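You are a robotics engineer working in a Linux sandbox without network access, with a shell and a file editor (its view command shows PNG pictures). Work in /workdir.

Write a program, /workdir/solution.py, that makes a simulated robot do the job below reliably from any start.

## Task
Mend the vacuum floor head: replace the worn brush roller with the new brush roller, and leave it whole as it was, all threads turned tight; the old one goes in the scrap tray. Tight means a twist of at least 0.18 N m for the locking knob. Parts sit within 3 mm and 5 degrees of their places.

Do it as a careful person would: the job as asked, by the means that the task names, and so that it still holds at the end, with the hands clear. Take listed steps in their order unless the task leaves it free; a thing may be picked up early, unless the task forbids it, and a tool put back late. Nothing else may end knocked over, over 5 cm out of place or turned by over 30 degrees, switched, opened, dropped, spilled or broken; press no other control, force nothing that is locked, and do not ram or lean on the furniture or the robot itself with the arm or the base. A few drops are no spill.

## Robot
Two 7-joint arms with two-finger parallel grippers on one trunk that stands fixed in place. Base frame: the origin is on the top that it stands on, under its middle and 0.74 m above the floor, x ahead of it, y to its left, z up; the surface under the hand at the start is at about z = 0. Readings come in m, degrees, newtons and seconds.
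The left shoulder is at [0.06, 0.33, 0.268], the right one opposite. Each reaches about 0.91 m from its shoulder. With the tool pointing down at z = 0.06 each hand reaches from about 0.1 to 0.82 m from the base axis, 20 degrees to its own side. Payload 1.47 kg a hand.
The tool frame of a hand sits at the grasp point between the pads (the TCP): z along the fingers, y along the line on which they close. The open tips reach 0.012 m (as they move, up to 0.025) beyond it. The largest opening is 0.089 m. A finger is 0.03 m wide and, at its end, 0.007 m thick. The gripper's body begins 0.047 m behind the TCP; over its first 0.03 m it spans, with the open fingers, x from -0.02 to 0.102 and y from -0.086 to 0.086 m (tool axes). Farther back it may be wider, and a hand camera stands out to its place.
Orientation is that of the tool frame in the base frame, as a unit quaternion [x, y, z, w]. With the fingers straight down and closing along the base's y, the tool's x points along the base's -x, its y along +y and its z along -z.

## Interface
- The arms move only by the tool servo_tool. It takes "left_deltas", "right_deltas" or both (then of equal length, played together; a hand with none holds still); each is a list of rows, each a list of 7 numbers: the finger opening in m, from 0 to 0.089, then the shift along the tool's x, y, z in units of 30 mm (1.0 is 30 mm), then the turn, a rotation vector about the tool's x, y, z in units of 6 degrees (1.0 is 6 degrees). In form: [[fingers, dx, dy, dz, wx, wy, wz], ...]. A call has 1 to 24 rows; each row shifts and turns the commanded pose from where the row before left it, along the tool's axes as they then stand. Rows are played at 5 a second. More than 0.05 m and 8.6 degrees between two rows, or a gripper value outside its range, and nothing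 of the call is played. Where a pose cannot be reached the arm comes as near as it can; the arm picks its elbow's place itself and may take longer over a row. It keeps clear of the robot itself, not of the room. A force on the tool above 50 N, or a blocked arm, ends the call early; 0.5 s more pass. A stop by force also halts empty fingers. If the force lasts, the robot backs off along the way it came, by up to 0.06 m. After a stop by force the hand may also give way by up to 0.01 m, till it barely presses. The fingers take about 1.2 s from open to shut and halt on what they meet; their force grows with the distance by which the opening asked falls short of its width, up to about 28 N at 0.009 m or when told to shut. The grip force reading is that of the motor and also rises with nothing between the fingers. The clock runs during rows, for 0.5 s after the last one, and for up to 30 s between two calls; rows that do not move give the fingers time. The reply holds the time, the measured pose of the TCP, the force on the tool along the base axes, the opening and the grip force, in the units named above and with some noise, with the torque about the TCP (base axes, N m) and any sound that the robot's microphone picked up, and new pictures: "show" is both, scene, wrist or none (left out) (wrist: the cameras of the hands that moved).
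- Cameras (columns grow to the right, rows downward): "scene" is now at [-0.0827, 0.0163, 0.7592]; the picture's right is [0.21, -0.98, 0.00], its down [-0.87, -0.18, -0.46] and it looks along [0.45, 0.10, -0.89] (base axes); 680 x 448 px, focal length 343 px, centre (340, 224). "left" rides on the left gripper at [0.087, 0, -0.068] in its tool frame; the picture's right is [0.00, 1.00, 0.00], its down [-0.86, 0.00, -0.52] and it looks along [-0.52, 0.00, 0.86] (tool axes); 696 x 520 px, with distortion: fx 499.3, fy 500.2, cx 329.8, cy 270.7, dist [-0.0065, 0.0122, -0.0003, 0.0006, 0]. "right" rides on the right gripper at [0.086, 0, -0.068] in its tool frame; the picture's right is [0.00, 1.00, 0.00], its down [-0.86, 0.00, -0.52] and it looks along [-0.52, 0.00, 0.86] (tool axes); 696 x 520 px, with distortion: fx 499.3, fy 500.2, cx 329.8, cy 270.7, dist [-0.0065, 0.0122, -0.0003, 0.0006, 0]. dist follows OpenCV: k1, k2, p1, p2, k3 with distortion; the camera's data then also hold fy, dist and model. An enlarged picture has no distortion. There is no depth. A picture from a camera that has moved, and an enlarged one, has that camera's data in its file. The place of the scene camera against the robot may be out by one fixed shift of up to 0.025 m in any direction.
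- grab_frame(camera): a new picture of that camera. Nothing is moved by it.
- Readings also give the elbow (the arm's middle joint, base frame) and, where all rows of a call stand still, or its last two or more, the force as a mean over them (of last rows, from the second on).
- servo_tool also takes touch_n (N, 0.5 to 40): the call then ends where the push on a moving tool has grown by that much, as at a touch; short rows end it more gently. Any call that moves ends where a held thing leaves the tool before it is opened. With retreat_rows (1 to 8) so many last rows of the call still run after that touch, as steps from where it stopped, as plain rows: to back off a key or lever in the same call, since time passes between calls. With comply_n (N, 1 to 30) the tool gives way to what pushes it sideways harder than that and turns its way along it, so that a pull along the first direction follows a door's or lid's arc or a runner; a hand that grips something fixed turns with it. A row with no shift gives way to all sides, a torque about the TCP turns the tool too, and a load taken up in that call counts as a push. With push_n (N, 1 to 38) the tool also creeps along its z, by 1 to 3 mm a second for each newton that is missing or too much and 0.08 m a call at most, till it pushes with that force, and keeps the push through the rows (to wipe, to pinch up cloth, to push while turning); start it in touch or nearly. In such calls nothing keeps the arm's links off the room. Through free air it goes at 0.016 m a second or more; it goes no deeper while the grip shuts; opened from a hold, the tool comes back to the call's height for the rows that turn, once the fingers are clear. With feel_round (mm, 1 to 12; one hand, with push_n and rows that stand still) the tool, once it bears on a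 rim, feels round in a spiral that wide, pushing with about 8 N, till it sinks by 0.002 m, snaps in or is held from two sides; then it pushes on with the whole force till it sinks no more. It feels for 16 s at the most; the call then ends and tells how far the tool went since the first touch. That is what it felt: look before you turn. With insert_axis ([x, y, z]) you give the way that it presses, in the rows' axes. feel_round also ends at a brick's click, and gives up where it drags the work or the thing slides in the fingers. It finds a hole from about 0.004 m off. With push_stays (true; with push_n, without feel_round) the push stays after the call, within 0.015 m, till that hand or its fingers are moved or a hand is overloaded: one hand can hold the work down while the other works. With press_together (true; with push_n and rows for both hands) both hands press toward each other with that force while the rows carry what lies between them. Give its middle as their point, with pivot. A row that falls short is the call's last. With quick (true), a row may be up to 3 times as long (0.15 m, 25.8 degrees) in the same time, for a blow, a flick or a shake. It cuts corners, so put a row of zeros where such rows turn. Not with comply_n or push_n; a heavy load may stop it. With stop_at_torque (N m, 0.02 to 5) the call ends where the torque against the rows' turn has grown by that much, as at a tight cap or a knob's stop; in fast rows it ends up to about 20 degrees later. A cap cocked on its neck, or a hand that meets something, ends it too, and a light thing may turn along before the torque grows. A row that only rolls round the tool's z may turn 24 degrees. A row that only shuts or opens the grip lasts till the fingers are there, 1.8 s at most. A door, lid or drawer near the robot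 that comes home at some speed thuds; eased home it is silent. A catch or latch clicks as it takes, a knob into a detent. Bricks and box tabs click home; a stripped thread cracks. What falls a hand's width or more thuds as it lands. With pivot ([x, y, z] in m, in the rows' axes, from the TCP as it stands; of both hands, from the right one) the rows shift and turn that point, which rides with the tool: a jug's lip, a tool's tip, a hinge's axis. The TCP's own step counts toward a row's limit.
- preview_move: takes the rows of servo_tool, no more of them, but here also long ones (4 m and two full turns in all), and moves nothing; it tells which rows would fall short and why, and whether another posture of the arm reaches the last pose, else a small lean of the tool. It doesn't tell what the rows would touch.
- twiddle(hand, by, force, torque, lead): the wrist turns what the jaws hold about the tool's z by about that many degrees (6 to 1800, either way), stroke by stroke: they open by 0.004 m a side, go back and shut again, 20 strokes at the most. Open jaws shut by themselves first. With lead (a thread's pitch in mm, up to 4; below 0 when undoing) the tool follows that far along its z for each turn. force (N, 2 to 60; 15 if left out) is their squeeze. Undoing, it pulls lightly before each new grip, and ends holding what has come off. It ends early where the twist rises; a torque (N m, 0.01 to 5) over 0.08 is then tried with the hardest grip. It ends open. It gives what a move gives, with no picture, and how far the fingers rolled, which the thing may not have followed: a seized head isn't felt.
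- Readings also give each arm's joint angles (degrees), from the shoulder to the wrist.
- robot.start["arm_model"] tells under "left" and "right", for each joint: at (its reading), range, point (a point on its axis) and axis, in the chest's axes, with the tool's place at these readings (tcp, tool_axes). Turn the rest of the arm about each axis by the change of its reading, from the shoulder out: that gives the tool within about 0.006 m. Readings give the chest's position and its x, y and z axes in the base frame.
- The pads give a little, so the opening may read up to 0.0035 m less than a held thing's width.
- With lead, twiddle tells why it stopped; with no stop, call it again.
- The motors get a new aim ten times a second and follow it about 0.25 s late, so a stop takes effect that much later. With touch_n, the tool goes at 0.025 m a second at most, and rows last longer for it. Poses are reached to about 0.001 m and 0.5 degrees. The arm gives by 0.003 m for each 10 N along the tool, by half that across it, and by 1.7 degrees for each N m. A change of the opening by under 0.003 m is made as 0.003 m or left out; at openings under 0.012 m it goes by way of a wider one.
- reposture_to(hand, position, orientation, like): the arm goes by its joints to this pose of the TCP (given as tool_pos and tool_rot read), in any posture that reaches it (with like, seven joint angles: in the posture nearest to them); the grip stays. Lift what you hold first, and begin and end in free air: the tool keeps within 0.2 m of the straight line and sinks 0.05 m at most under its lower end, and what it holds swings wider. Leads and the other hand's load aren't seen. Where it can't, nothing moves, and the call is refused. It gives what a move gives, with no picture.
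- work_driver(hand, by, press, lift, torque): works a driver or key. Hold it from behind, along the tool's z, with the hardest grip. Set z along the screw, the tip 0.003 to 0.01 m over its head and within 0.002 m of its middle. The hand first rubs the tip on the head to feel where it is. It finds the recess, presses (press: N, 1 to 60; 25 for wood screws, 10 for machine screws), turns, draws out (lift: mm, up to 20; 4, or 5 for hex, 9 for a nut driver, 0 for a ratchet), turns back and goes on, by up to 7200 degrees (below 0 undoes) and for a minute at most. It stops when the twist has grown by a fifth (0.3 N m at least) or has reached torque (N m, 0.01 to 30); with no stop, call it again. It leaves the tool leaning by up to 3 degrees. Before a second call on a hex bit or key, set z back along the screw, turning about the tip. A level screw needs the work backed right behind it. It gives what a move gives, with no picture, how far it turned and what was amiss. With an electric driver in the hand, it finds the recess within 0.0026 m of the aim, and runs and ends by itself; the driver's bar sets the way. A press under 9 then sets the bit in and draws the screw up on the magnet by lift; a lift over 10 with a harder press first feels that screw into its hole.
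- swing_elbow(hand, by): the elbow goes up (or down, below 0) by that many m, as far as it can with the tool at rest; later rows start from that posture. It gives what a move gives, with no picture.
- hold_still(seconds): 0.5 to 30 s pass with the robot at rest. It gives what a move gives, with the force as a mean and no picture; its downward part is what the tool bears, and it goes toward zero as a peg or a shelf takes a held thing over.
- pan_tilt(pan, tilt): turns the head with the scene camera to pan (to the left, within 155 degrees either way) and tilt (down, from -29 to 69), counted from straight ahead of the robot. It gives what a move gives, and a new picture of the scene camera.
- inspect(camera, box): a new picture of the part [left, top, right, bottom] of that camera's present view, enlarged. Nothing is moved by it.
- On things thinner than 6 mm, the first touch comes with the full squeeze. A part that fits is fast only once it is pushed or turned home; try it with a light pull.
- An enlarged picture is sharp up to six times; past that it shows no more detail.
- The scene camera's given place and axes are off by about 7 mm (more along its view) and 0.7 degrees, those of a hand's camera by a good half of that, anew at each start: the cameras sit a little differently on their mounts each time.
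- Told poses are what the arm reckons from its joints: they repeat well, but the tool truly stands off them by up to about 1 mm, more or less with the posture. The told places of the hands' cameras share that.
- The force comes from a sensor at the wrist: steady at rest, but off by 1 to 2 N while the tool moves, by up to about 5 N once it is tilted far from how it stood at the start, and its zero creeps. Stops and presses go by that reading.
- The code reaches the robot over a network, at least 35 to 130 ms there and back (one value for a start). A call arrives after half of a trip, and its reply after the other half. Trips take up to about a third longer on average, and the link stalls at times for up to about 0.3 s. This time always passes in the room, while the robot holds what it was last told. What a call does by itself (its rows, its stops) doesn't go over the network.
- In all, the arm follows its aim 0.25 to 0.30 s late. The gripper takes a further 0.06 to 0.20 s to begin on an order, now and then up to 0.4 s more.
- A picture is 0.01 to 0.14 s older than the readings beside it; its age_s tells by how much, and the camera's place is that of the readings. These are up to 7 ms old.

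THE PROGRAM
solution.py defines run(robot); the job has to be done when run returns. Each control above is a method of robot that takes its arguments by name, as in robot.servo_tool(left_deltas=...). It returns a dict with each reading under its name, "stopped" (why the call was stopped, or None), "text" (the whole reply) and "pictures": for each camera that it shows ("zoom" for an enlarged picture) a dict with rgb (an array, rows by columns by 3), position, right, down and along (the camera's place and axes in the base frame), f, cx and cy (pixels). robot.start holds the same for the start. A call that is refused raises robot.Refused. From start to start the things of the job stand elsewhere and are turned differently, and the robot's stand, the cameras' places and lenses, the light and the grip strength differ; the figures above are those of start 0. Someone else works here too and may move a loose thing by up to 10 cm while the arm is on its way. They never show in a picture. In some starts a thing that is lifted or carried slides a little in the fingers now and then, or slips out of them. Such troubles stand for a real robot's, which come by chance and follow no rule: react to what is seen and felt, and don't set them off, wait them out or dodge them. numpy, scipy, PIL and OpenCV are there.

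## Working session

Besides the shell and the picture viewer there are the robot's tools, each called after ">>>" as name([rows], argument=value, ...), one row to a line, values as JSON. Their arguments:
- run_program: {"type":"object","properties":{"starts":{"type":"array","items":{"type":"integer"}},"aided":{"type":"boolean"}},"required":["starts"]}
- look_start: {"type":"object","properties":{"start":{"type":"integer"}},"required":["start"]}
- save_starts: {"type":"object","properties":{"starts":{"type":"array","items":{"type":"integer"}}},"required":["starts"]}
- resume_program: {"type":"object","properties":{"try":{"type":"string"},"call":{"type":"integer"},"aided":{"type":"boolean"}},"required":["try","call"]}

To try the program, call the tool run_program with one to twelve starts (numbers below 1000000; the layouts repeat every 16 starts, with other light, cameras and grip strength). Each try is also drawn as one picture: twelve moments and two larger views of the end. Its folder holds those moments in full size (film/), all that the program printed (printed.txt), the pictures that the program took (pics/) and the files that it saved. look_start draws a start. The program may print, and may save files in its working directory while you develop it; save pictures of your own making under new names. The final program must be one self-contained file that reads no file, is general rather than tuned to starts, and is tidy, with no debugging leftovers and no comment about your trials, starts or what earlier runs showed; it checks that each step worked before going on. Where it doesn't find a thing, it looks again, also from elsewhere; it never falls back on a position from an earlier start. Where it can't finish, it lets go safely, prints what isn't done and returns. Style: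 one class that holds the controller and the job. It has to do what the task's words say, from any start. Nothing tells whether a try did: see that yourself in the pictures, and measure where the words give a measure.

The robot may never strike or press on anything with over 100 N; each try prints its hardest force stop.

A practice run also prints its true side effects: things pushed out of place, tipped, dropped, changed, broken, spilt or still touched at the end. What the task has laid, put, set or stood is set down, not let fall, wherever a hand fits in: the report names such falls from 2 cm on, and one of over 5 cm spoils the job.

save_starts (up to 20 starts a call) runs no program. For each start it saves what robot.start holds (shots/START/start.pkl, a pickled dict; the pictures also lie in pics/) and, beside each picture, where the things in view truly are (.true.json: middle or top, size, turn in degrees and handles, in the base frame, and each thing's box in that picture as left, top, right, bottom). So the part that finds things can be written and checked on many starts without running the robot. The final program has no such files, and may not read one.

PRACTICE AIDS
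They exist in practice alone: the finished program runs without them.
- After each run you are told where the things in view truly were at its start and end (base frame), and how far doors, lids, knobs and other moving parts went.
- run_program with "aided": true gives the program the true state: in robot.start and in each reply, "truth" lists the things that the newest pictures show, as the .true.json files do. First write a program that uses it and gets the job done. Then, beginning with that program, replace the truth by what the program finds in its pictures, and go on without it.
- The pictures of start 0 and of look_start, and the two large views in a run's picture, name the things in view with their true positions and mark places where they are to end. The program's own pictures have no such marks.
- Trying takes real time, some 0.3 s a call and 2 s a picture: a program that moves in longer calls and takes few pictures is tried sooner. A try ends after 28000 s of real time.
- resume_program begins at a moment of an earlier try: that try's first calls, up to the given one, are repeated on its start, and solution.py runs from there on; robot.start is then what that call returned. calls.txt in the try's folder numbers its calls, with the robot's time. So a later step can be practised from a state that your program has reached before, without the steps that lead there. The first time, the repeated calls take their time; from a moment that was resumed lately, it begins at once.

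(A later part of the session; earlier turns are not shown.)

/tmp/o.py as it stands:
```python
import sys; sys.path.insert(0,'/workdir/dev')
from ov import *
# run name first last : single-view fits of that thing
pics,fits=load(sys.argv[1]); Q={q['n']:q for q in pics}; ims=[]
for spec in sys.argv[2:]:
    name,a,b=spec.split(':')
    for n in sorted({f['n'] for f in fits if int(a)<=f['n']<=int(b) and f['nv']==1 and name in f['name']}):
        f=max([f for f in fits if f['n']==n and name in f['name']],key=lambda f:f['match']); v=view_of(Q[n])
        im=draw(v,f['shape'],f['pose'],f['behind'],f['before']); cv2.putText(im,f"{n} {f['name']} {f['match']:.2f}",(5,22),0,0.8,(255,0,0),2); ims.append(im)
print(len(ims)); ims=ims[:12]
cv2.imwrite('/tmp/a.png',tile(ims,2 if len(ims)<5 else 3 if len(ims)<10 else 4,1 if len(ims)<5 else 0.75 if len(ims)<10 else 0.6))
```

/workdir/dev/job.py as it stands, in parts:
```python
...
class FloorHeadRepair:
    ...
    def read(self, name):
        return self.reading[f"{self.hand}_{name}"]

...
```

```bash
cd /workdir; cp dev/job.py dev/job_027.bak; cp dev/sight.py dev/sight_027.bak; python3 dev/sum.py 027_start4 | tail -18 | cut -c1-330; python3 dev/sum.py 027_start14 | cut -c1-400
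```

```text
#352 t650.8 turn the 1K tight: pick@352 he.68 he.68 he.68 he.69 s-0.6 he.28 he.28 
   #362 !! turn the 1K tight: the head isnt where it was
      pick@364 seek@364 he.86 he.11 he.11 he.09 he.09 he.86 he.69 he.69 he.71 s-0.1 he.32 he.31 
   #377 !! turn the 1K tight: the head isnt where it was
      pick@379 seek@379 he.85 he.11 he.11 he.07 he.10 he.84 he.69 he.69 he.69 he.68 s-0.3 he.29 he.29 
   #392 !! turn the 1K tight: the head isnt where it was
      pick@394 seek@394 he.85 he.09 he.11 he.08 he.08 he.85 he.67 he.67 he.70 s0.0 he.30 he.30 
   #407 !! turn the 1K tight: the head isnt where it was
      pick@409 seek@409 he.86 he.11 he.11 he.09 he.10 he.86 he.67 he.67 he.68 he.68 s-0.2 he.31 he.31 
   #422 !! turn the 1K tight: the head isnt where it was
      pick@424 seek@424 he.86 he.13 he.11 he.10 he.08 he.86 he.67 he.67 he.68 he.70 s-0.2 he.28 he.28 
   #437 !! turn the 1K tight: the head isnt where it was
      pick@439 seek@439 he.86 he.11 he.13 he.09 he.10 he.86 he.71 he.69 he.69 s0.0 he.30 he.30 
   #452 !! turn the 1K tight: the head isnt where it was
     
#454 t843.2 the hands clear: 
   #456 Not done: turn the 1K tight; set the 2K on its stud; turn the 2K tight
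      END #456 t848.7

#0 t0 the head the new roller and : surve@0 he.46[-6 -6 0] he.47[-6 -5 0] he.47[-6 -5 0] ne.96[-4 -4 6] ne.96[-4 -4 6] ne.96[-4 -4 6] ne.96[-4 -4 6] ne.96[-4 -4 6] ne.96[-4 -4 6] tr.69 tr.69 tr.69 tr.69
#25 t41.1 the left camera left: he.87 fix [-4.7 -6.3 7.3 0. 0.1 -0.2]
#39 t74.8 the right camera right: he.90 fix [ 0.4 -5. -0.3 0.1 0.4 0.1]
#54 t103.8 take off the 1K: pick@54 he.87 he.81 s-0.1 he.80 unscr@64 T T T T T T T F park@118 1K.99 s-0.2
#124 t231.3 take off the 2K: pick@124 he.85 he.74 s0.0 he.61 he.61 unscr@135 T T T T T T T T F park@197 2K.99 s-0.9
#204 t391.2 take off the plate: pick@204 he.68 he.68 he.87 s0.0 he.88 park@217 pl.98 s-0.1
#223 t427.5 R put the worn roller in the: pick@223 he.88 he.87 s1.7 he.68 he.68 hover@236 wo.97 tr.59 tr.60 s0.3 confi@243 tr.77[-2 0 -0] wo.65[-2 0 -0] wo.65[-2 0 -0] wo.65[-2 0 -0] wo.45[15 0 -0] wo.19 wo.44[15 0 -0] wo.11 wo.40[34 0 -0]
#245 t463.4 R lay the new roller in its : pick@247 ne.91[3 -1 6] ne.00 s-0.3 ne.98 park@258 ne.97 s0.6 pick@264 ne.99 ne.98 s-0.4 ne.00 hover@276 ne.00 he.90 s2.6 confi@283 he.89 ne.62 ne.65 ne.62 ne.62 ne.39[-9 -26 -19] ne.62 ne.18 ne.03
#285 t529.1 put the plate back: pick@287 pl.98 pl.99 s-0.6 pl.99 hover@298 pl.41[1 -2 -4] pl.43[1 -2 -4] he.85 s13.8 feel_@303 s-1.5 confi@306 he.51 he.50 pl.85
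#308 t573.0 set the 1K on its stud: pick@308 1K.97 1K.99 s0.1 1K.00 1K.00 
   #316 !! set the 1K on its stud: the 1K isnt where it was
      pick@318 seek@318 1K.97 1K.97 1K.97 1K.00 1K.00 1K.97 1K.99 s6.6 
   #329 !! set the 1K on its stud: the fingers meet something beside the 1K
      pick@333 1K.97 1K.99 s7.1 
   #340 !! set the 1K on its stud: the fingers meet something beside the 1K
      pick@342 1K.97 1K.99 s6.5 
   #349 !! set the 1K on its stud: the fingers meet something beside the 1K
      pick@351 1K.97 1K.99 s0.3 1K.00 hover@362 1K.95 he.51 he.49 s5.7 feel_@367 s-0.4 T
#375 t692.9 turn the 1K tight: pick@379 he.86 he.87 s-0.5 he.81 twist@422 T confi@430 he.86 1K.98
#432 t836.5 set the 2K on its stud: pick@434 2K.00 2K.00 
   #437 !! set the 2K on its stud: the 2K isnt where it was
      pick@439 seek@439 2K.98 2K.00 2K.97 2K.98 2K.00 2K.00 
   #444 REFUSED reposture_to it found no way there; nothing moved
      
   #449 !! set the 2K on its stud: the hand doesnt get there
      pick@451 
   #452 REFUSED reposture_to it found no way there; nothing moved
      
   #457 !! set the 2K on its stud: the hand doesnt get there
      pick@459 
   #460 REFUSED reposture_to it found no way there; nothing moved
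      
   #465 !! set the 2K on its stud: the hand doesnt get there
      pick@467 
   #468 REFUSED reposture_to it found no way there; nothing moved
      
   #473 !! set the 2K on its stud: the hand doesnt get there
      pick@475 
   #476 REFUSED reposture_to it found no way there; nothing moved
      
   #481 !! set the 2K on its stud: the hand doesnt get there
      pick@483 
   #484 REFUSED reposture_to it found no way there; nothing moved
      
   #489 !! set the 2K on its stud: the hand doesnt get there
     
#491 t918.0 the hands clear: 
   #493 Not done: set the 2K on its stud; turn the 2K tight
      END #493 t925.0
```

```bash
cd /workdir && python3 dev/sum.py 027_start14 308 330 | cut -c1-150 | grep -v "^>" ; python3 dev/sum.py 027_start14 430 452 | cut -c1-150| grep -v "^>"; grep -h "50 N\|above" runs/027_start14/log.txt | cut -c1-260; python3 /tmp/o.py 027_start14 knob:308:316 head:362:366 plate:298:301 head:303:308 knob:434:437 new:283:285; cp /tmp/a.png /tmp/b.png; python3 /tmp/o.py 027_start4 head:352:362 head:340:350
```

```text
#308 r n2 L (240.6 68.4 190.5|-21.2 1.1 0.1) e0.7/0.1 F[-0.3 0.6 0.6] Mz0.01 g0.0888 J3,7 8.0,-94.9
fit head v1 m0.51 (271 57.2 0.0|-21.3 0 0) moved 1.4 err [ 0.3 0.7 -0. ]
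fit head v1 m0.50 (271.1 57.2 0.0|-21.3 0 0) moved 1.4 err [ 0.3 0.8 -0. ]
fit plate v1 m0.85 (270.7 57.2 0|-21.3 0 0) moved 0.4 err [ 0.8 0.8 -0. ]
#309 r n7 (234.1 -127.4 189.7|-30 0.2 -0.1) e1.0/0.2 F[0.2 0.7 0.3] Mz0.01 g0.0888 J3,7 -0.3,-100.8
#310 r repos n0 (233.3 -127.7 189.8|-30 0.2 -0.1) e0.0/0 F[-0.1 0.6 0.3] Mz0.01 g0.0888 J3,7 -0.2,-100.7
#311 r n2 L (233.4 -127.6 190.0|-30 0.2 -0.1) e0.4/0.2 F[-0.2 0.7 0.2] Mz0.01 g0.0888 J3,7 -0.2,-100.7
fit 1K v1 m0.97 (270.3 -147.8 0.0|-30 0 0) moved 2.3 err [1.3 0.2 0. ]
#312 r n5 (270.4 -148.3 80.6|-30 0.1 -0.1) e0.6/0.2 F[-0.3 0.5 0.2] Mz0.01 g0.038 J3,7 -5.8,-106.8
#313 r n2 L (270.2 -148.1 81.0|-30 0.1 0) e0.6/0.1 F[0.1 0.6 0.4] Mz0.01 g0.038 J3,7 -5.7,-106.6
fit 1K v1 m0.99 (270 -147.7 0.0|-30 0 0) moved 0.3 err [1. 0.3 0. ]
#314 r n1 (270 -148.4 60.1|-30 0.1 -0.1) e0.8/0.2 F[0.0 0.0 -0.1] Mz0.02 g0.038 J3,7 -6.0,-106.8
#315 r n10 {touch_n: 3} (270.4 -147.1 30.6|-30 0.1 -0.1) e0.7/0.2 F[0.0 0.0 0.4] Mz0.01 g0.038 J3,7 -6.3,-107.3
short 0.1
#316 r n2 L (270.4 -147.1 30.8|-30 0.1 0) e0.8/0.1 F[0.1 0.0 0.3] Mz0.01 g0.038 J3,7 -6.3,-107.3
fit 1K v1 m0.00 (270 -147.7 0.0|-30 0 0) moved 0 err [85. 9.3 0. ]
fit 1K v1 m0.00 (270 -147.7 0.0|-30 0 0) moved 0 err [85. 9.3 0. ]
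!! set the 1K on its stud: the 1K isnt where it was
#317 r n1 (270.4 -147.1 30.8|-30 0.1 0) e0.8/0.1 F[0.1 0.1 0.4] Mz0.01 g0.048 J3,7 -6.3,-107.3
#318 r n7 (270.1 -148.3 170.2|-30 0 0.1) e1.3/0.2 F[0.3 0.3 0.6] Mz0 g0.048 J3,7 -4.7,-106.4
#319 r n10 (280.4 -77.6 275.8|-99 0.1 0.2) e0.9/0.3 F[0.1 0.4 0.6] Mz0 g0.0888 J3,7 12.8,-38
#320 r n2 L (280.3 -77.8 275.6|-98.9 0.1 0.2) e1.2/0.3 F[0.0 0.6 0.4] Mz0 g0.0888 J3,7 12.7,-38.1
#321 r n11 (340.8 -146.7 275.7|-179 0 -0.2) e0.7/0.2 F[-0.2 0.6 0.2] Mz0.01 g0.0888 J3,7 16.9,23.7
#322 r n2 L (340.6 -146.7 275.7|-178.9 0 -0.2) e0.9/0.3 F[-0.2 0.5 0.3] Mz0.01 g0.0888 J3,7 16.9,23.7
fit 1K v2 m0.97 (186.6 -157.2 -1.1|0 0 0) moved 2.2 err [ 1.6 -0.2 -1.1]
fit 1K v2 m0.97 (186.6 -157.2 -1.1|0 0 0) moved 36.8 err [ 1.6 -0.2 -1.1]
fit 1K v2 m0.97 (189 -116.6 -0.9|0 0 0) moved 37.3 err [ 1. 0.4 -0.9]
fit 1K v2 m0.00 (270 -147.7 0.0|-30 0 0) moved 0 err [85. 9.3 0. ]
fit 1K v2 m0.00 (270 -147.7 0.0|-30 0 0) moved 0 err [85. 9.3 0. ]
#323 r n4 (223 -138 189.3|150 0.1 -0.3) e1.7/0.3 F[0.0 0.2 0.6] Mz0.01 g0.0888 J3,7 29.4,57.8
#324 r repos n0 (223.3 -136.3 189.4|149.9 -0.1 0) e0.0/0 F[-0.3 0.4 -0.2] Mz0.01 g0.0888 J3,7 1.8,78.6
#325 r n2 L (223.4 -136.6 189.9|149.9 -0.1 -0.1) e0.2/0.2 F[0.1 0.5 0.5] Mz0.01 g0.0888 J3,7 1.9,78.4
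fit 1K v1 m0.97 (188.5 -116.3 -0.9|0 0 0) moved 0.6 err [ 0.5 0.7 -0.9]
#326 r n5 (188.2 -116.5 79.4|149.9 0 0.1) e0.4/0.2 F[-0.1 0.3 0.3] Mz0.01 g0.0384 J3,7 9.2,84
#327 r n2 L (188.4 -116.5 79.7|149.9 -0.1 0) e0.2/0.2 F[0.1 0.3 0.1] Mz0.01 g0.0384 J3,7 9.1,83.9
fit 1K v1 m0.99 (189.3 -116.9 1.3|0 0 0) moved 2.4 err [1.3 0.1 1.3]
#328 r n1 (188.8 -117 61.6|149.7 -0.1 0.1) e0.6/0.3 F[0.1 0.4 0.1] Mz0.01 g0.0384 J3,7 9.6,83.8
#329 r n10 {touch_n: 3} (189.5 -116.9 38.4|149.9 -0.1 0.1) e6.6/0.2 F[0.0 0.3 1.1] Mz0.01 g0.0384 J3,7 10.3,83.7 STOP10 the force on the tool changed 
short 6.6
!! set the 1K on its stud: the fingers meet something beside the 1K
#330 r n1 (189.5 -116.9 38.4|149.9 -0.1 0.1) e0.0/0 F[-0.3 0.5 0.3] Mz0.01 g0.0484 J3,7 10.3,83.7
#430 r n3 (255.3 12 102.2|-157.5 0.1 0) e0.8/0.2 F[-0.2 0.5 0.3] Mz0 g0.038 J3,7 21.6,36.7
#431 r n4 (292.8 27.1 190.4|-157.4 0.2 -0.1) e1.2/0.3 F[-0.3 0.5 0.0] Mz0 g0.0888 J3,7 19.6,32.5
#432 r n2 L (292.1 27.3 189.6|-157.4 0.2 -0.1) e0.9/0.3 F[-0.2 0.6 -0.1] Mz0 g0.0888 J3,7 19.6,32.5
fit head v1 m0.86 (275.4 57.7 0.0|-23.6 0 0) moved 3.5 err [ 0.9 0.7 -0. ]
fit 1K v1 m0.98 (255.4 11.9 31.4|-23.6 0 0) moved 0.6 err [ 0.4 0.9 -0.6]
#433 r n16 (390.7 -470.9 419.5|-179.6 20 0.1) e1.2/0.3 F[-0.2 0.7 0.2] Mz04 g0.0888 J3,7 -25.5,-9.2
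#434 r repos n0 (389.9 -469.6 419.9|179.9 19.9 -0.1) e0.0/0 F[-0.8 0.7 0.5] Mz04 g0.0888 J3,7 0.1,-29.9
#435 l n19 (223.1 -135.9 191.3|150.2 -0.2 0.3) e1.4/0.4 F[-0.1 0.2 -0.4] Mz0 g0.0888 J3,7 94.5,13.2
#436 l repos n0 (223.4 -135.5 189.6|150.1 -0.1 0.3) e0.0/0 F[0.0 -0.1 -0.6] Mz0 g0.0888 J3,7 2.8,40.8
#437 l n2 L (222.3 -136.1 190.2|150.1 0 0.4) e0.4/0.4 F[-0.1 -0.1 -0.5] Mz01 g0.0888 J3,7 2.9,40.9
fit 2K v1 m0.00 (188 -116 0.0|150 0 0) moved 0 err [ 4. 44. 0.]
fit 2K v1 m0.00 (188 -116 0.0|150 0 0) moved 0 err [ 4. 44. 0.]
!! set the 2K on its stud: the 2K isnt where it was
#438 l n1 (222.5 -136 190.2|150.1 0 0.4) e0.2/0.4 F[0.1 -0.2 -0.6] Mz01 g0.0888 J3,7 2.9,40.9
#439 l n1 (222.5 -136 190.3|150.1 0 0.4) e0.1/0 F[0.1 -0.1 -0.7] Mz0 g0.0888 J3,7 2.9,40.9
#440 l n5 (258.6 -127.5 275.9|170.8 0 -0.2) e0.4/0.3 F[-0.2 -0.1 -0.6] Mz0 g0.0888 J3,7 2.9,57.6
#441 l n2 L (258.4 -127.2 275.8|170.8 0 -0.1) e0.2/0.2 F[0.2 -0.1 -0.4] Mz0 g0.0888 J3,7 2.9,57.5
#442 l n11 (187 -95.9 284.4|90.9 20 -0.3) e0.9/0.3 F[-0.6 -0.4 0.1] Mz0.02 g0.0888 J3,7 -4.8,-20.7
#443 l n2 L (187.1 -96.1 284.4|90.9 19.9 -0.2) e1.0/0.2 F[-0.6 -0.4 -0.1] Mz0.02 g0.0888 J3,7 -4.7,-20.6
fit 2K v2 m0.98 (185.2 -160.7 0.9|0 0 0) moved 1.6 err [ 1.2 -0.7 0.9]
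fit 2K v2 m0.00 (260 32 0.0|0 0 0) moved 0 err [ 5. 21. -32.]
fit 2K v2 m0.97 (255.5 10.1 32.5|0 0 0) moved 39.4 err [ 0.5 -0.9 0.5]
fit 2K v2 m0.98 (185.2 -160.7 0.9|0 0 0) moved 29.9 err [ 1.2 -0.7 0.9]
fit 2K v2 m0.00 (188 -116 0.0|150 0 0) moved 0 err [ 4. 44. 0.]
fit 2K v2 m0.00 (188 -116 0.0|150 0 0) moved 0 err [ 4. 44. 0.]
#444 l n8 (218.2 -182.3 190.8|134.2 0.1 -0.7) e8.2/1 F[0.0 -0.3 -0.7] Mz0 g0.0888 J3,7 1.7,27.9
TEXT [left hand out of reach approached as far as the arm can: row 8 (row 8: the arm would meet the other arm; short by 0.009 m and 1 degrees)]
REFUSED reposture_to it found no way there; nothing moved
#445 l n2 (218.1 -181.8 190.8|134.1 0.2 -0.6) e8.6/1.1 F[0.1 0.0 -0.6] Mz0 g0.0888 J3,7 1.7,27.8
#446 l n1 (218.1 -181.8 190.8|134.1 0.2 -0.6) e8.6/1.1 F[0.0 -0.1 -0.5] Mz0 g0.0888 J3,7 1.7,27.8
TEXT [left hand out of reach approached as far as the arm can: row 1 (row 1: the arm would meet the other arm; short by 0.009 m and 1 degrees)]
#447 l n2 (218.1 -181.9 190.8|134.1 0.2 -0.6) e8.5/1.1 F[0.2 0.0 -0.4] Mz0 g0.0888 J3,7 1.7,27.8
#448 l n1 (218.1 -181.9 190.8|134.1 0.2 -0.6) e8.5/1.1 F[0.1 0.0 -0.7] Mz0 g0.0888 J3,7 1.7,27.8
TEXT [left hand out of reach approached as far as the arm can: row 1 (row 1: the arm would meet the other arm; short by 0.009 m and 1 degrees)]
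#449 l n2 (218.1 -181.8 190.8|134.1 0.2 -0.6) e8.6/1.1 F[0.2 -0.3 -0.6] Mz01 g0.0888 J3,7 1.7,27.8
!! set the 2K on its stud: the hand doesnt get there
#450 l n1 (218.1 -181.9 190.8|134.1 0.2 -0.6) e0.1/0 F[0.1 -0.1 -0.6] Mz0.01 g0.0888 J3,7 1.7,27.8
#451 l n1 (218.1 -181.9 190.8|134.1 0.2 -0.6) e0.0/0 F[0.2 -0.2 -0.5] Mz0 g0.0888 J3,7 1.7,27.8
#452 l n8 (206.2 -161.7 190.1|135 0 -0.1) e14.8/0.1 F[0.2 -0.2 -0.6] Mz01 g0.0888 J3,7 -0.4,28.5
TEXT [left hand out of reach approached as far as the arm can: row 8 (row 8: the arm would meet the other arm; short by 0.015 m and 0 degrees)]
REFUSED reposture_to it found no way there; nothing moved
    #281 t524.0 l servo n11 {'touch_n': 3} (217.0 125.0 44.9|-111.3 0.1 -0.1) e5.6/0.2 F[-0.2, -0.5, -1.5] Mz-0.01 g0.036 J3,7 58.0,91.5 stopped in row 11 (left hand): the force on the tool passed its limit at 50 N (the reading
8
4
```

```bash
cd /workdir && python3 -c "
import cv2,numpy as np
a=cv2.imread('/tmp/a.png'); b=cv2.imread('/tmp/b.png'); a=cv2.resize(a,(1044,780)); print(a.shape,b.shape)
a=np.hstack([a[:390],a[390:,:522]]); cv2.imwrite('/tmp/c.png',np.vstack([b,a]))"; grep "#281" runs/027_start14/log.txt | cut -c150-500;  python3 dev/sum.py 027_start14 278 284 | cut -c1-150| grep -v "^>" | head -12
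```

```text
(780, 1044, 3) (1170, 1566, 3)
ow 11 (left hand): the force on the tool passed its limit at 50 N (the reading
#278 l n2 L (231.4 162.9 119.2|-111.8 -0.2 -0.1) e1.1/0.3 F[-0.1 0.0 -1.6] Mz01 g0.036 J3,7 47.0,79.9
fit new R v1 m1.00 (214.5 120 103.4|-111.8 -0.1 0) moved 1.4 err [0.5 0. 0.4]
in_hand (44.7 0 -16.3|0 0 0.1)
fit head v1 m0.90 (270.7 55.3 0.0|-21.5 0 0) moved 0.7 err [-0.1 -0.1 -0. ]
#279 l n2 (217.6 124.1 109.1|-111.3 0.1 -0.1) e1.0/0.2 F[0.1 -0.2 -1.5] Mz02 g0.036 J3,7 54.5,86.2
#280 l n2 (217.3 124.7 71.7|-111.3 0.1 -0.1) e0.7/0.2 F[-0.4 -0.1 -1.4] Mz01 g0.036 J3,7 62.4,84.5
#281 l n11 {touch_n: 3} (217 125 44.9|-111.3 0.1 -0.1) e5.6/0.2 F[-0.2 -0.5 -1.5] Mz01 g0.036 J3,7 58.0,91.5 STOP11 the force on the tool passed its l
short 2.6
#282 l n1 (217.4 124 45.0|-111.3 0.1 -0.1) e1.1/0 F[-0.1 -0.1 -0.5] Mz0 g0.044 J3,7 58.2,91.6
#283 l n3 (217.2 124.2 85.5|-111.3 0.1 -0.1) e1.0/0 F[0.2 -0.2 -0.6] Mz02 g0.044 J3,7 50.6,91.9
#284 l n5 (232 162.4 190.2|-111.3 0 0) e0.5/0.1 F[0.0 -0.3 -0.3] Mz02 g0.0888 J3,7 31.8,87.5
```

View /tmp/c.png

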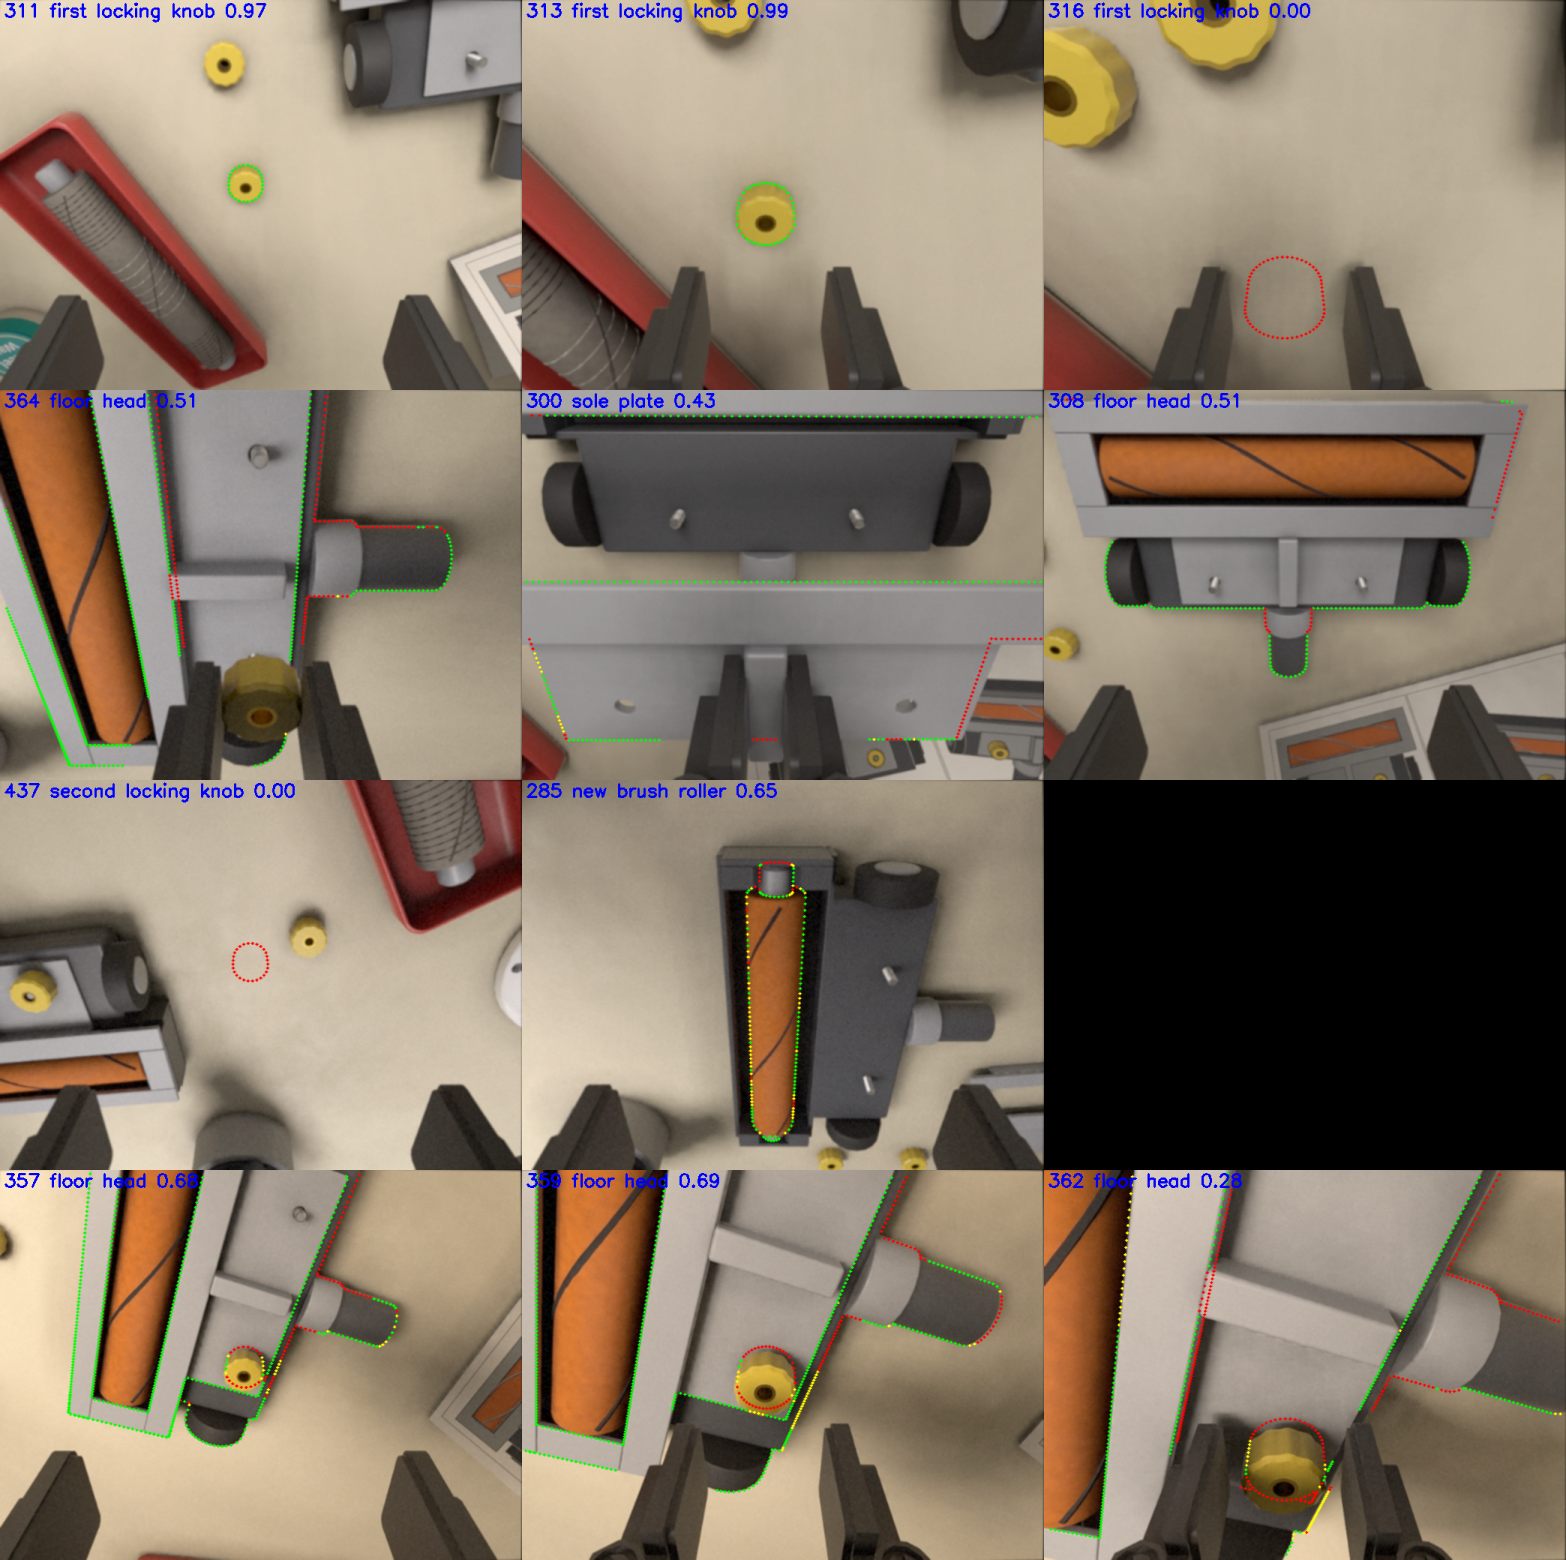

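```bash
cd /workdir && for s in 5 6 8 12; do echo "== $s"; python3 dev/sum.py 027_start$s | grep -B2 -A1 '!!' | grep -v '^ *$' | cut -c1-330; done; echo; for s in 0 1 2 3 4 5 6 7 8 11 12 14; do echo -n "$s: "; python3 dev/sum.py 027_start$s | grep -o 'hover@[0-9]* \(pl\|[12]K\|ne\)[^s]* s[-0-9.]*\( feel_@[0-9]* s[-0-9.]*\)\?' | sed 's/hover@[0-9]* //; s/feel_@[0-9]* //; s/ he\.[0-9]*//g' | awk '{o=$1; for(i=2;i<=NF;i++) if($i ~ /^s/) o=o" "$i; printf "%s | ", o}'; echo; done
```

```text
== 5
#255 t475.6 put the plate back: pick@255 pl.70 pl.72 s0.0 pl.70 hover@267 pl.66[2 -0 2] pl.66[2 -0 2] he.70 s4.4 feel_@273 s-0.7 confi@278 he.64 he.63 pl.98
#280 t534.8 set the 1K on its stud: pick@280 1K.97 1K.99 s0.2 1K.00 1K.00 
   #288 !! set the 1K on its stud: the 1K isnt where it was
      pick@290 seek@290 1K.98 1K.98 1K.00 1K.00 1K.97 1K.99 s0.7 1K.88 hover@305 1K.99 he.83 s0.2 T
== 6
#263 t482.7 put the plate back: pick@265 pl.68 pl.68 pl.75 s0.2 pl.78 hover@276 pl.41 pl.40 he.73 s15.9 feel_@281 s-0.4 confi@284 he.63 he.64 pl.91
#286 t527.3 set the 1K on its stud: pick@286 1K.97 1K.99 s0.4 1K.00 1K.00 
   #294 !! set the 1K on its stud: the 1K isnt where it was
      pick@296 seek@296 1K.98 1K.98 1K.00 1K.92 1K.00 1K.00 1K.94 1K.99 s-0.1 1K.96 hover@311 1K.99 he.86 s5.0 feel_@317 s-0.5 T
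--
   #412 REFUSED reposture_to it found no way there; nothing moved
   #417 !! turn the 2K tight: the hand doesnt get there
      pick@419 
   #420 REFUSED reposture_to it found no way there; nothing moved
   #425 !! turn the 2K tight: the hand doesnt get there
      pick@427 he.91 he.84 s0.1 he.41 he.41 twist@471 T confi@478 he.91 2K.98
== 8
#199 t381.2 R put the worn roller in the: pick@199 he.90 he.87 s1.2 he.73 hover@213 wo.93 tr.70 s0.4 confi@220 tr.90 wo.45[-2 1 -0] wo.41 wo.49[-2 1 -0] wo.44[14 1 -0] wo.10 wo.38[14 1 -0] wo.04 wo.42[32 1 -0]
#222 t418.7 R lay the new roller in its : pick@222 ne.99 ne.97 s0.2 ne.95 hover@233 ne.00 he.85 s19.6 
   #239 !! lay the new roller in its seats: the roller doesnt go into its seats
      park@239 ne.00 s1.1 pick@250 ne.98 ne.00 s0.2 ne.96 hover@261 ne.00 he.87 s2.1 confi@268 he.86 ne.74
== 12
#233 t430.9 R put the worn roller in the: pick@233 he.89 he.82 s1.6 he.62 he.52[-4 3 -0] hover@246 wo.89[0 2 1] tr.86[-0 -4 0] s1.1 confi@254 tr.87[-0 -2 -0] wo.96
#256 t469.9 R lay the new roller in its : pick@258 ne.92[0 -1 -2] ne.00 s-0.3 ne.99 hover@269 ne.00 he.85 s19.3 
   #275 !! lay the new roller in its seats: the roller doesnt go into its seats
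      park@275 ne.00 s0.6 pick@284 ne.99 ne.00 s0.2 ne.00 hover@295 ne.00 he.86 s2.0 confi@302 he.89 ne.77

0: ne.00 s0.9 | pl.46[1 s14.3 s-1.5 | 1K.99 s4.9 s-0.4 | 2K.99 s5.6 s-0.4 | 
1: ne.90 s2.7 | pl.59 s0.1 | 1K.99 s-0.5 | 2K.99 s-0.3 | 
2: ne.92[-0 s2.1 | pl.45[0 s13.7 s-1.6 | 1K.99 s5.6 s-0.4 | 2K.99 s5.7 s-0.2 | 
3: ne.90 s2.8 | pl.51 s-0.1 | 1K.99 s5.6 s-0.6 | 2K.98 s-0.4 | 
4: ne.98 s1.8 | pl.91 s1.0 | 1K.99 s-0.3 | 
5: ne.00 s1.7 | pl.66[2 s4.4 s-0.7 | 1K.99 s0.2 | 2K.99 s-0.2 | 
6: ne.00 s4.6 | pl.41 s15.9 s-0.4 | 1K.99 s5.0 s-0.5 | 2K.99 s4.5 s-0.7 | 
7: ne.00 s1.3 | pl.41 s16.0 s-0.2 | 1K.99 s-0.7 | 2K.99 s5.2 s0.1 | 
8: ne.00 s19.6 | ne.00 s2.1 | pl.71 s-0.1 | 1K.98 s-0.4 | 2K.98[-2 s5.4 s-0.1 | 
11: ne.00 s2.2 | pl.83 s0.6 | 1K.92 s-0.3 | 2K.99 s4.9 s-0.5 | 
12: ne.00 s19.3 | ne.00 s2.0 | pl.45 s15.1 s-1.2 | 1K.99 s-0.2 | 2K.89 s-0.4 | 
14: ne.00 s2.6 | pl.41[1 s13.8 s-1.5 | 1K.95 s5.7 s-0.4 | 
```

```bash
cd /workdir && python3 dev/sum.py 027_start8 228 241 | cut -c1-130 | grep -v "^>"; echo; python3 dev/sum.py 027_start12 268 277 | cut -c1-130 | grep -v "^>"; echo; python3 dev/sum.py 027_start6 409 428 | cut -c1-150 | grep -v "^>" | awk 'NR<7 || /TEXT|^#42[78]/' | head -14
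```

```text
#228 r n1 (245.8 145.1 67.8|-95.8 -2.2 -0.1) e0.5/0.3 F[0.4 -0.1 -0.3] Mz01 g0.044 J3,7 2.5,-13.9
#229 r n10 {touch_n: 3} (245.9 144.6 37.8|-95.8 -2.2 -0.1) e1.0/0.3 F[0.8 0.1 0.1] Mz01 g0.044 J3,7 2.6,-13.6
short 0.2
#230 r n2 L (245.9 144.7 37.8|-95.8 -2.2 -0.1) e0.9/0.3 F[0.7 0.1 0.0] Mz01 g0.044 J3,7 2.6,-13.6
fit new R v1 m0.95 (241.4 100.1 22.8|84.2 2.3 0) moved 0.4 err [0.4 1.1 0.8]
#231 r n1 (245.9 144.6 37.9|-95.8 -2.1 -0.1) e1.0/0.3 F[0.8 0.0 0.3] Mz02 g0.036 J3,7 2.6,-13.6
in_hand (44.2 0 -16.7|0 -0.1 0.1)
#232 r n5 {touch_n: 4.5} (245.9 145.2 62.6|-95.8 -2.5 -0.1) e0.4/0.2 F[0.5 -0.3 -1.4] Mz01 g0.036 J3,7 3.0,-13.7
#233 r n2 (245.7 145 100.3|-95.8 -2.5 -0.1) e0.6/0.2 F[0.2 -0.1 -1.4] Mz01 g0.036 J3,7 3.5,-13.9
#234 r n24 (286 -217.9 111.6|163.6 -0.6 0) e1.3/0.1 F[0.5 0.1 -0.9] Mz02 g0.036 J3,7 -3.5,44.1
#235 r n15 (314.4 -480.2 119.6|128 -0.1 -0.1) e1.7/0.2 F[0.6 0.0 -1.0] Mz02 g0.036 J3,7 -27.1,34.2
#236 r n2 L (314.4 -479.8 119.7|128 -0.1 -0.1) e1.5/0.2 F[0.5 -0.1 -0.7] Mz01 g0.036 J3,7 -27.1,34.3
fit new R v1 m1.00 (286.6 -443.6 103.6|128 -0.4 0) moved 1.6 err [-0.4 0.4 1.6]
in_hand (44.2 0 -16.7|0 -0.1 0.1)
fit head v1 m0.85 (323.2 -366 0.0|37.9 0 0) moved 0.7 err [ 0.3 1.3 -0. ]
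#237 r n2 (290.7 -448.3 110.0|128 -0.1 -0.1) e1.4/0.2 F[0.7 0.1 -0.7] Mz01 g0.036 J3,7 -23.5,38.2
#238 r n2 (290.6 -446.9 72.7|128 -0.1 -0.1) e0.6/0.2 F[0.6 0.1 -0.6] Mz01 g0.036 J3,7 -25.3,38
#239 r n11 {touch_n: 3} (291 -447.7 62.4|128 -0.4 -0.2) e22.6/0.5 F[0.8 -0.1 -1.0] Mz01 g0.036 J3,7 -26.2,37.3 STOP6 the force on 
short 19.6
!! lay the new roller in its seats: the roller doesnt go into its seats
#240 r n2 (290.6 -447.3 100.1|128.2 0 -0.3) e0.6/0.4 F[0.8 -0.1 -1.5] Mz01 g0.036 J3,7 -23.6,37.8
#241 r n15 (294.8 -119.6 97.5|-165.1 0.6 0.2) e2.7/0.6 F[0.8 0.1 -1.3] Mz01 g0.036 J3,7 0.9,27.3

#268 l n5 {touch_n: 4.5} (462 550 62.7|-167.4 -2.1 -0.1) e0.3/0.2 F[0.0 0.2 -1.2] Mz02 g0.0359 J3,7 -1.1,-15.3
#269 l n2 (462.1 550 100.4|-167.4 -2.1 -0.1) e0.4/0.2 F[0.1 0.1 -0.9] Mz01 g0.0359 J3,7 -1.3,-15.3
#270 l n24 (251 221.2 114.9|85.5 -0.4 0.1) e0.6/0.2 F[-0.1 0.2 -1.0] Mz02 g0.0359 J3,7 7.2,-69
#271 l n6 (179.6 111.4 120.1|85.5 -0.4 0.1) e0.7/0.2 F[0.0 0.3 -1.1] Mz02 g0.0359 J3,7 23.8,-47.4
#272 l n2 L (179.9 111.7 120.2|85.7 -0.3 0) e0.7/0.2 F[0.1 0.3 -1.0] Mz01 g0.0359 J3,7 23.7,-47.4
fit new R v1 m1.00 (183.7 157.1 103.2|85.7 -0.2 0.1) moved 0.8 err [-0.3 -0.9 0.2]
in_hand (44.9 0 -17.6|0 0.4 0.1)
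fit head v1 m0.85 (261.8 188.9 0.0|-4.3 0 0) moved 1.3 err [ 0.2 -1.1 -0. ]
#273 l n2 (183.3 150.5 110.2|85.7 -0.3 0.2) e0.9/0.3 F[0.2 0.1 -1.0] Mz01 g0.0359 J3,7 19.5,-51.6
#274 l n2 (183.8 150.5 73.7|85.7 -0.4 -0.1) e0.9/0.1 F[-0.1 0.3 -1.1] Mz01 g0.0359 J3,7 21.4,-51.7
#275 l n11 {touch_n: 3} (183.9 150 62.6|85.5 -0.4 -0.1) e22.3/0.1 F[0.2 -0.9 -0.7] Mz03 g0.0359 J3,7 21.9,-51.8 STOP5 the force on
short 19.3
!! lay the new roller in its seats: the roller doesnt go into its seats
#276 l n2 (183.8 150.2 100.9|85.7 -0.4 -0.1) e0.9/0.2 F[-0.1 -0.1 -0.9] Mz01 g0.0359 J3,7 19.8,-51.4
#277 l n14 (358.8 337.2 100.1|165.2 -0.2 0) e1.1/0.3 F[-0.1 0.0 -0.9] Mz01 g0.0359 J3,7 5.2,-18.2

#409 r n3 (186.3 155.3 109.4|119.3 0.2 -0.5) e1.1/0.5 F[-0.3 -0.2 -0.4] Mz0.01 g0.0376 J3,7 -28.3,129.1
#410 r n3 (186.3 154.1 170.4|119.3 0.1 -0.6) e0.6/0.6 F[-0.2 -0.1 -0.8] Mz0 g0.0887 J3,7 -29.0,132.2
#411 r n24 (336.3 79.5 182.1|-65.6 0.5 0.1) e0.9/0.4 F[0.0 -0.3 -0.4] Mz0.01 g0.0887 J3,7 -23.2,-61.5
#412 r n15 (193.5 150.4 189.0|35.9 -0.3 0.3) e7.4/3.4 F[-0.3 -0.3 -0.2] Mz0.01 g0.0887 J3,7 -5.6,-142.1
TEXT [right hand out of reach approached as far as the arm can: row 15 (row 15: the arm would meet the other arm; short by 0.007 m and 3 degrees)]
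REFUSED reposture_to it found no way there; nothing moved
TEXT [right hand out of reach approached as far as the arm can: row 1 (row 1: the arm would meet the other arm; short by 0.008 m and 4 degrees)]
TEXT [right hand out of reach approached as far as the arm can: row 1 (row 1: the arm would meet the other arm; short by 0.008 m and 4 degrees)]
TEXT [right hand out of reach approached as far as the arm can: row 7 (row 7: the arm would meet the other arm; short by 0.012 m and 0 degrees)]
TEXT [right hand out of reach approached as far as the arm can: row 1 (row 1: the arm would meet the other arm; short by 0.012 m and 0 degrees)]
TEXT [right hand out of reach approached as far as the arm can: row 1 (row 1: the arm would meet the other arm; short by 0.012 m and 0 degrees)]
#427 r n1 (183.6 141.4 190.1|39.2 0.2 0.1) e0.0/0 F[0.0 -0.1 -0.1] Mz0.01 g0.0887 J3,7 -7.8,-144.6
#428 r n7 (155.7 128.9 190.5|39.3 -0.4 -0.4) e0.7/0.5 F[-0.2 -0.3 -0.3] Mz0.02 g0.0887 J3,7 -7.3,-140.9
```

```bash
cd /workdir && cat > dev/slides.py <<'EOF'
import sys,re,glob
for f in sorted(glob.glob(f'/workdir/runs/{sys.argv[1]}_start*/log.txt')):
    L=open(f).read().split('\n'); out=[]; prev=None; n=0; th=False
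    for l in L:
        m=re.match(r'\s+#(\d+)',l)
        if m: n=m[1]
        if l.startswith('> track_held'): th=True; best=None
        if th and l.startswith('  fit'):
            m=re.match(r'  fit (.*) v1 m(\S+).*moved (\S+)(?: err \[(.*)\])?',l)
            if best is None or float(m[2])>float(best[2]): best=m
        if l.startswith('  in_hand'):
            v=[float(x) for x in re.findall(r'-?[\d.]+',l)]
            if th and v!=prev: out.append(f"#{n} {best[1].split()[-2][:2]}{best[1].split()[-1][:2]} m{best[2]} d({v[0]-prev[0]:.1f} {v[2]-prev[2]:.1f} p{v[4]-prev[4]:.1f}) e[{' '.join((best[4] or '').split())}]")
            prev=v; th=False
    print(f.split('/')[-2][9:],' | '.join(out))
EOF
python3 dev/slides.py 027; grep -h "slipped\|left the tool" runs/02[4-7]*/log.txt | cut -c1-220 | head
```

```text
0 #219 sopl m0.57 d(5.9 -0.7 p-8.7) e[0.7 -0.4 -2.6] | #283 sopl m0.46 d(3.3 -1.8 p-2.8) e[1. -1.4 -3.4]
1 
11 
12 #132 lokn m0.99 d(-1.8 0.8 p0.0) e[0.8 0.7 0.5] | #249 brro m0.89 d(-2.1 1.0 p0.0) e[0.5 2.1 0.8]
14 #300 sopl m0.43 d(3.7 -1.5 p-2.7) e[1.3 -1.9 -4.2]
2 #225 sopl m0.40 d(1.4 -1.2 p-2.5) e[-0.5 0.5 -3.9] | #290 sopl m0.45 d(3.1 -1.4 p-2.6) e[0.1 -1.1 -3.7]
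3 #213 sopl m0.98 d(4.7 -0.2 p-4.9) e[-0.1 1.6 -0.2]
4 #130 lokn m0.99 d(-1.3 1.7 p0.0) e[0.6 -1.1 1.2] | #257 brro m0.86 d(-1.9 -3.7 p3.6) e[0.5 -0.4 0.3] | #319 sopl m0.91 d(1.5 0.2 p-4.7) e[-0.5 -0.8 -1.4]
5 #207 sopl m0.73 d(-5.1 0.6 p-2.5) e[-2.2 -0.2 -1.5] | #270 sopl m0.66 d(2.8 -0.2 p2.6) e[1.7 -0.2 2.3]
6 #213 sopl m0.73 d(0.3 -0.3 p1.5) e[0.3 1. 0.4] | #314 lokn m0.99 d(1.8 -0.9 p0.0) e[-0. 0. -0.1]
7 #382 lokn m0.99 d(-1.7 1.0 p0.0) e[0.8 -0.7 0.5]
8 
    #260 t483.2 r servo n18  (357.9 -7.1 107.6|-149.9 0.3 -0.2) e275.5/30.0 F[-0.1, 0.1, 0.3] Mz0.0 g0.0 J3,7 -5.2,16.5 stopped in row 7 (right hand): the held thing left the tool; the commanded pose is now the
While trying to put the worn roller in the scrap tray: the worn brush roller slipped out of the fingers
    #238 t448.9 r servo n2  (274.7 164.3 100.3|-98.0 0.0 0.2) e0.9/0.0 F[0.3, -0.2, 0.3] Mz0.0 g0.0037 J3,7 3.4,-14.0 stopped in row 2 (right hand): the held thing left the tool; the commanded pose is now the
While trying to put the worn roller in the scrap tray: the worn brush roller slipped out of the fingers
    #278 t522.5 l servo n24  (326.5 155.7 114.4|143.4 -0.9 0.2) e61.5/28.7 F[-0.1, 0.0, 0.2] Mz0.0 g0.0 J3,7 14.6,-8.8 stopped in row 21 (left hand): the held thing left the tool; the commanded pose is now the
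While trying to lay the new roller in its seats: the new brush roller slipped out of the fingers
```

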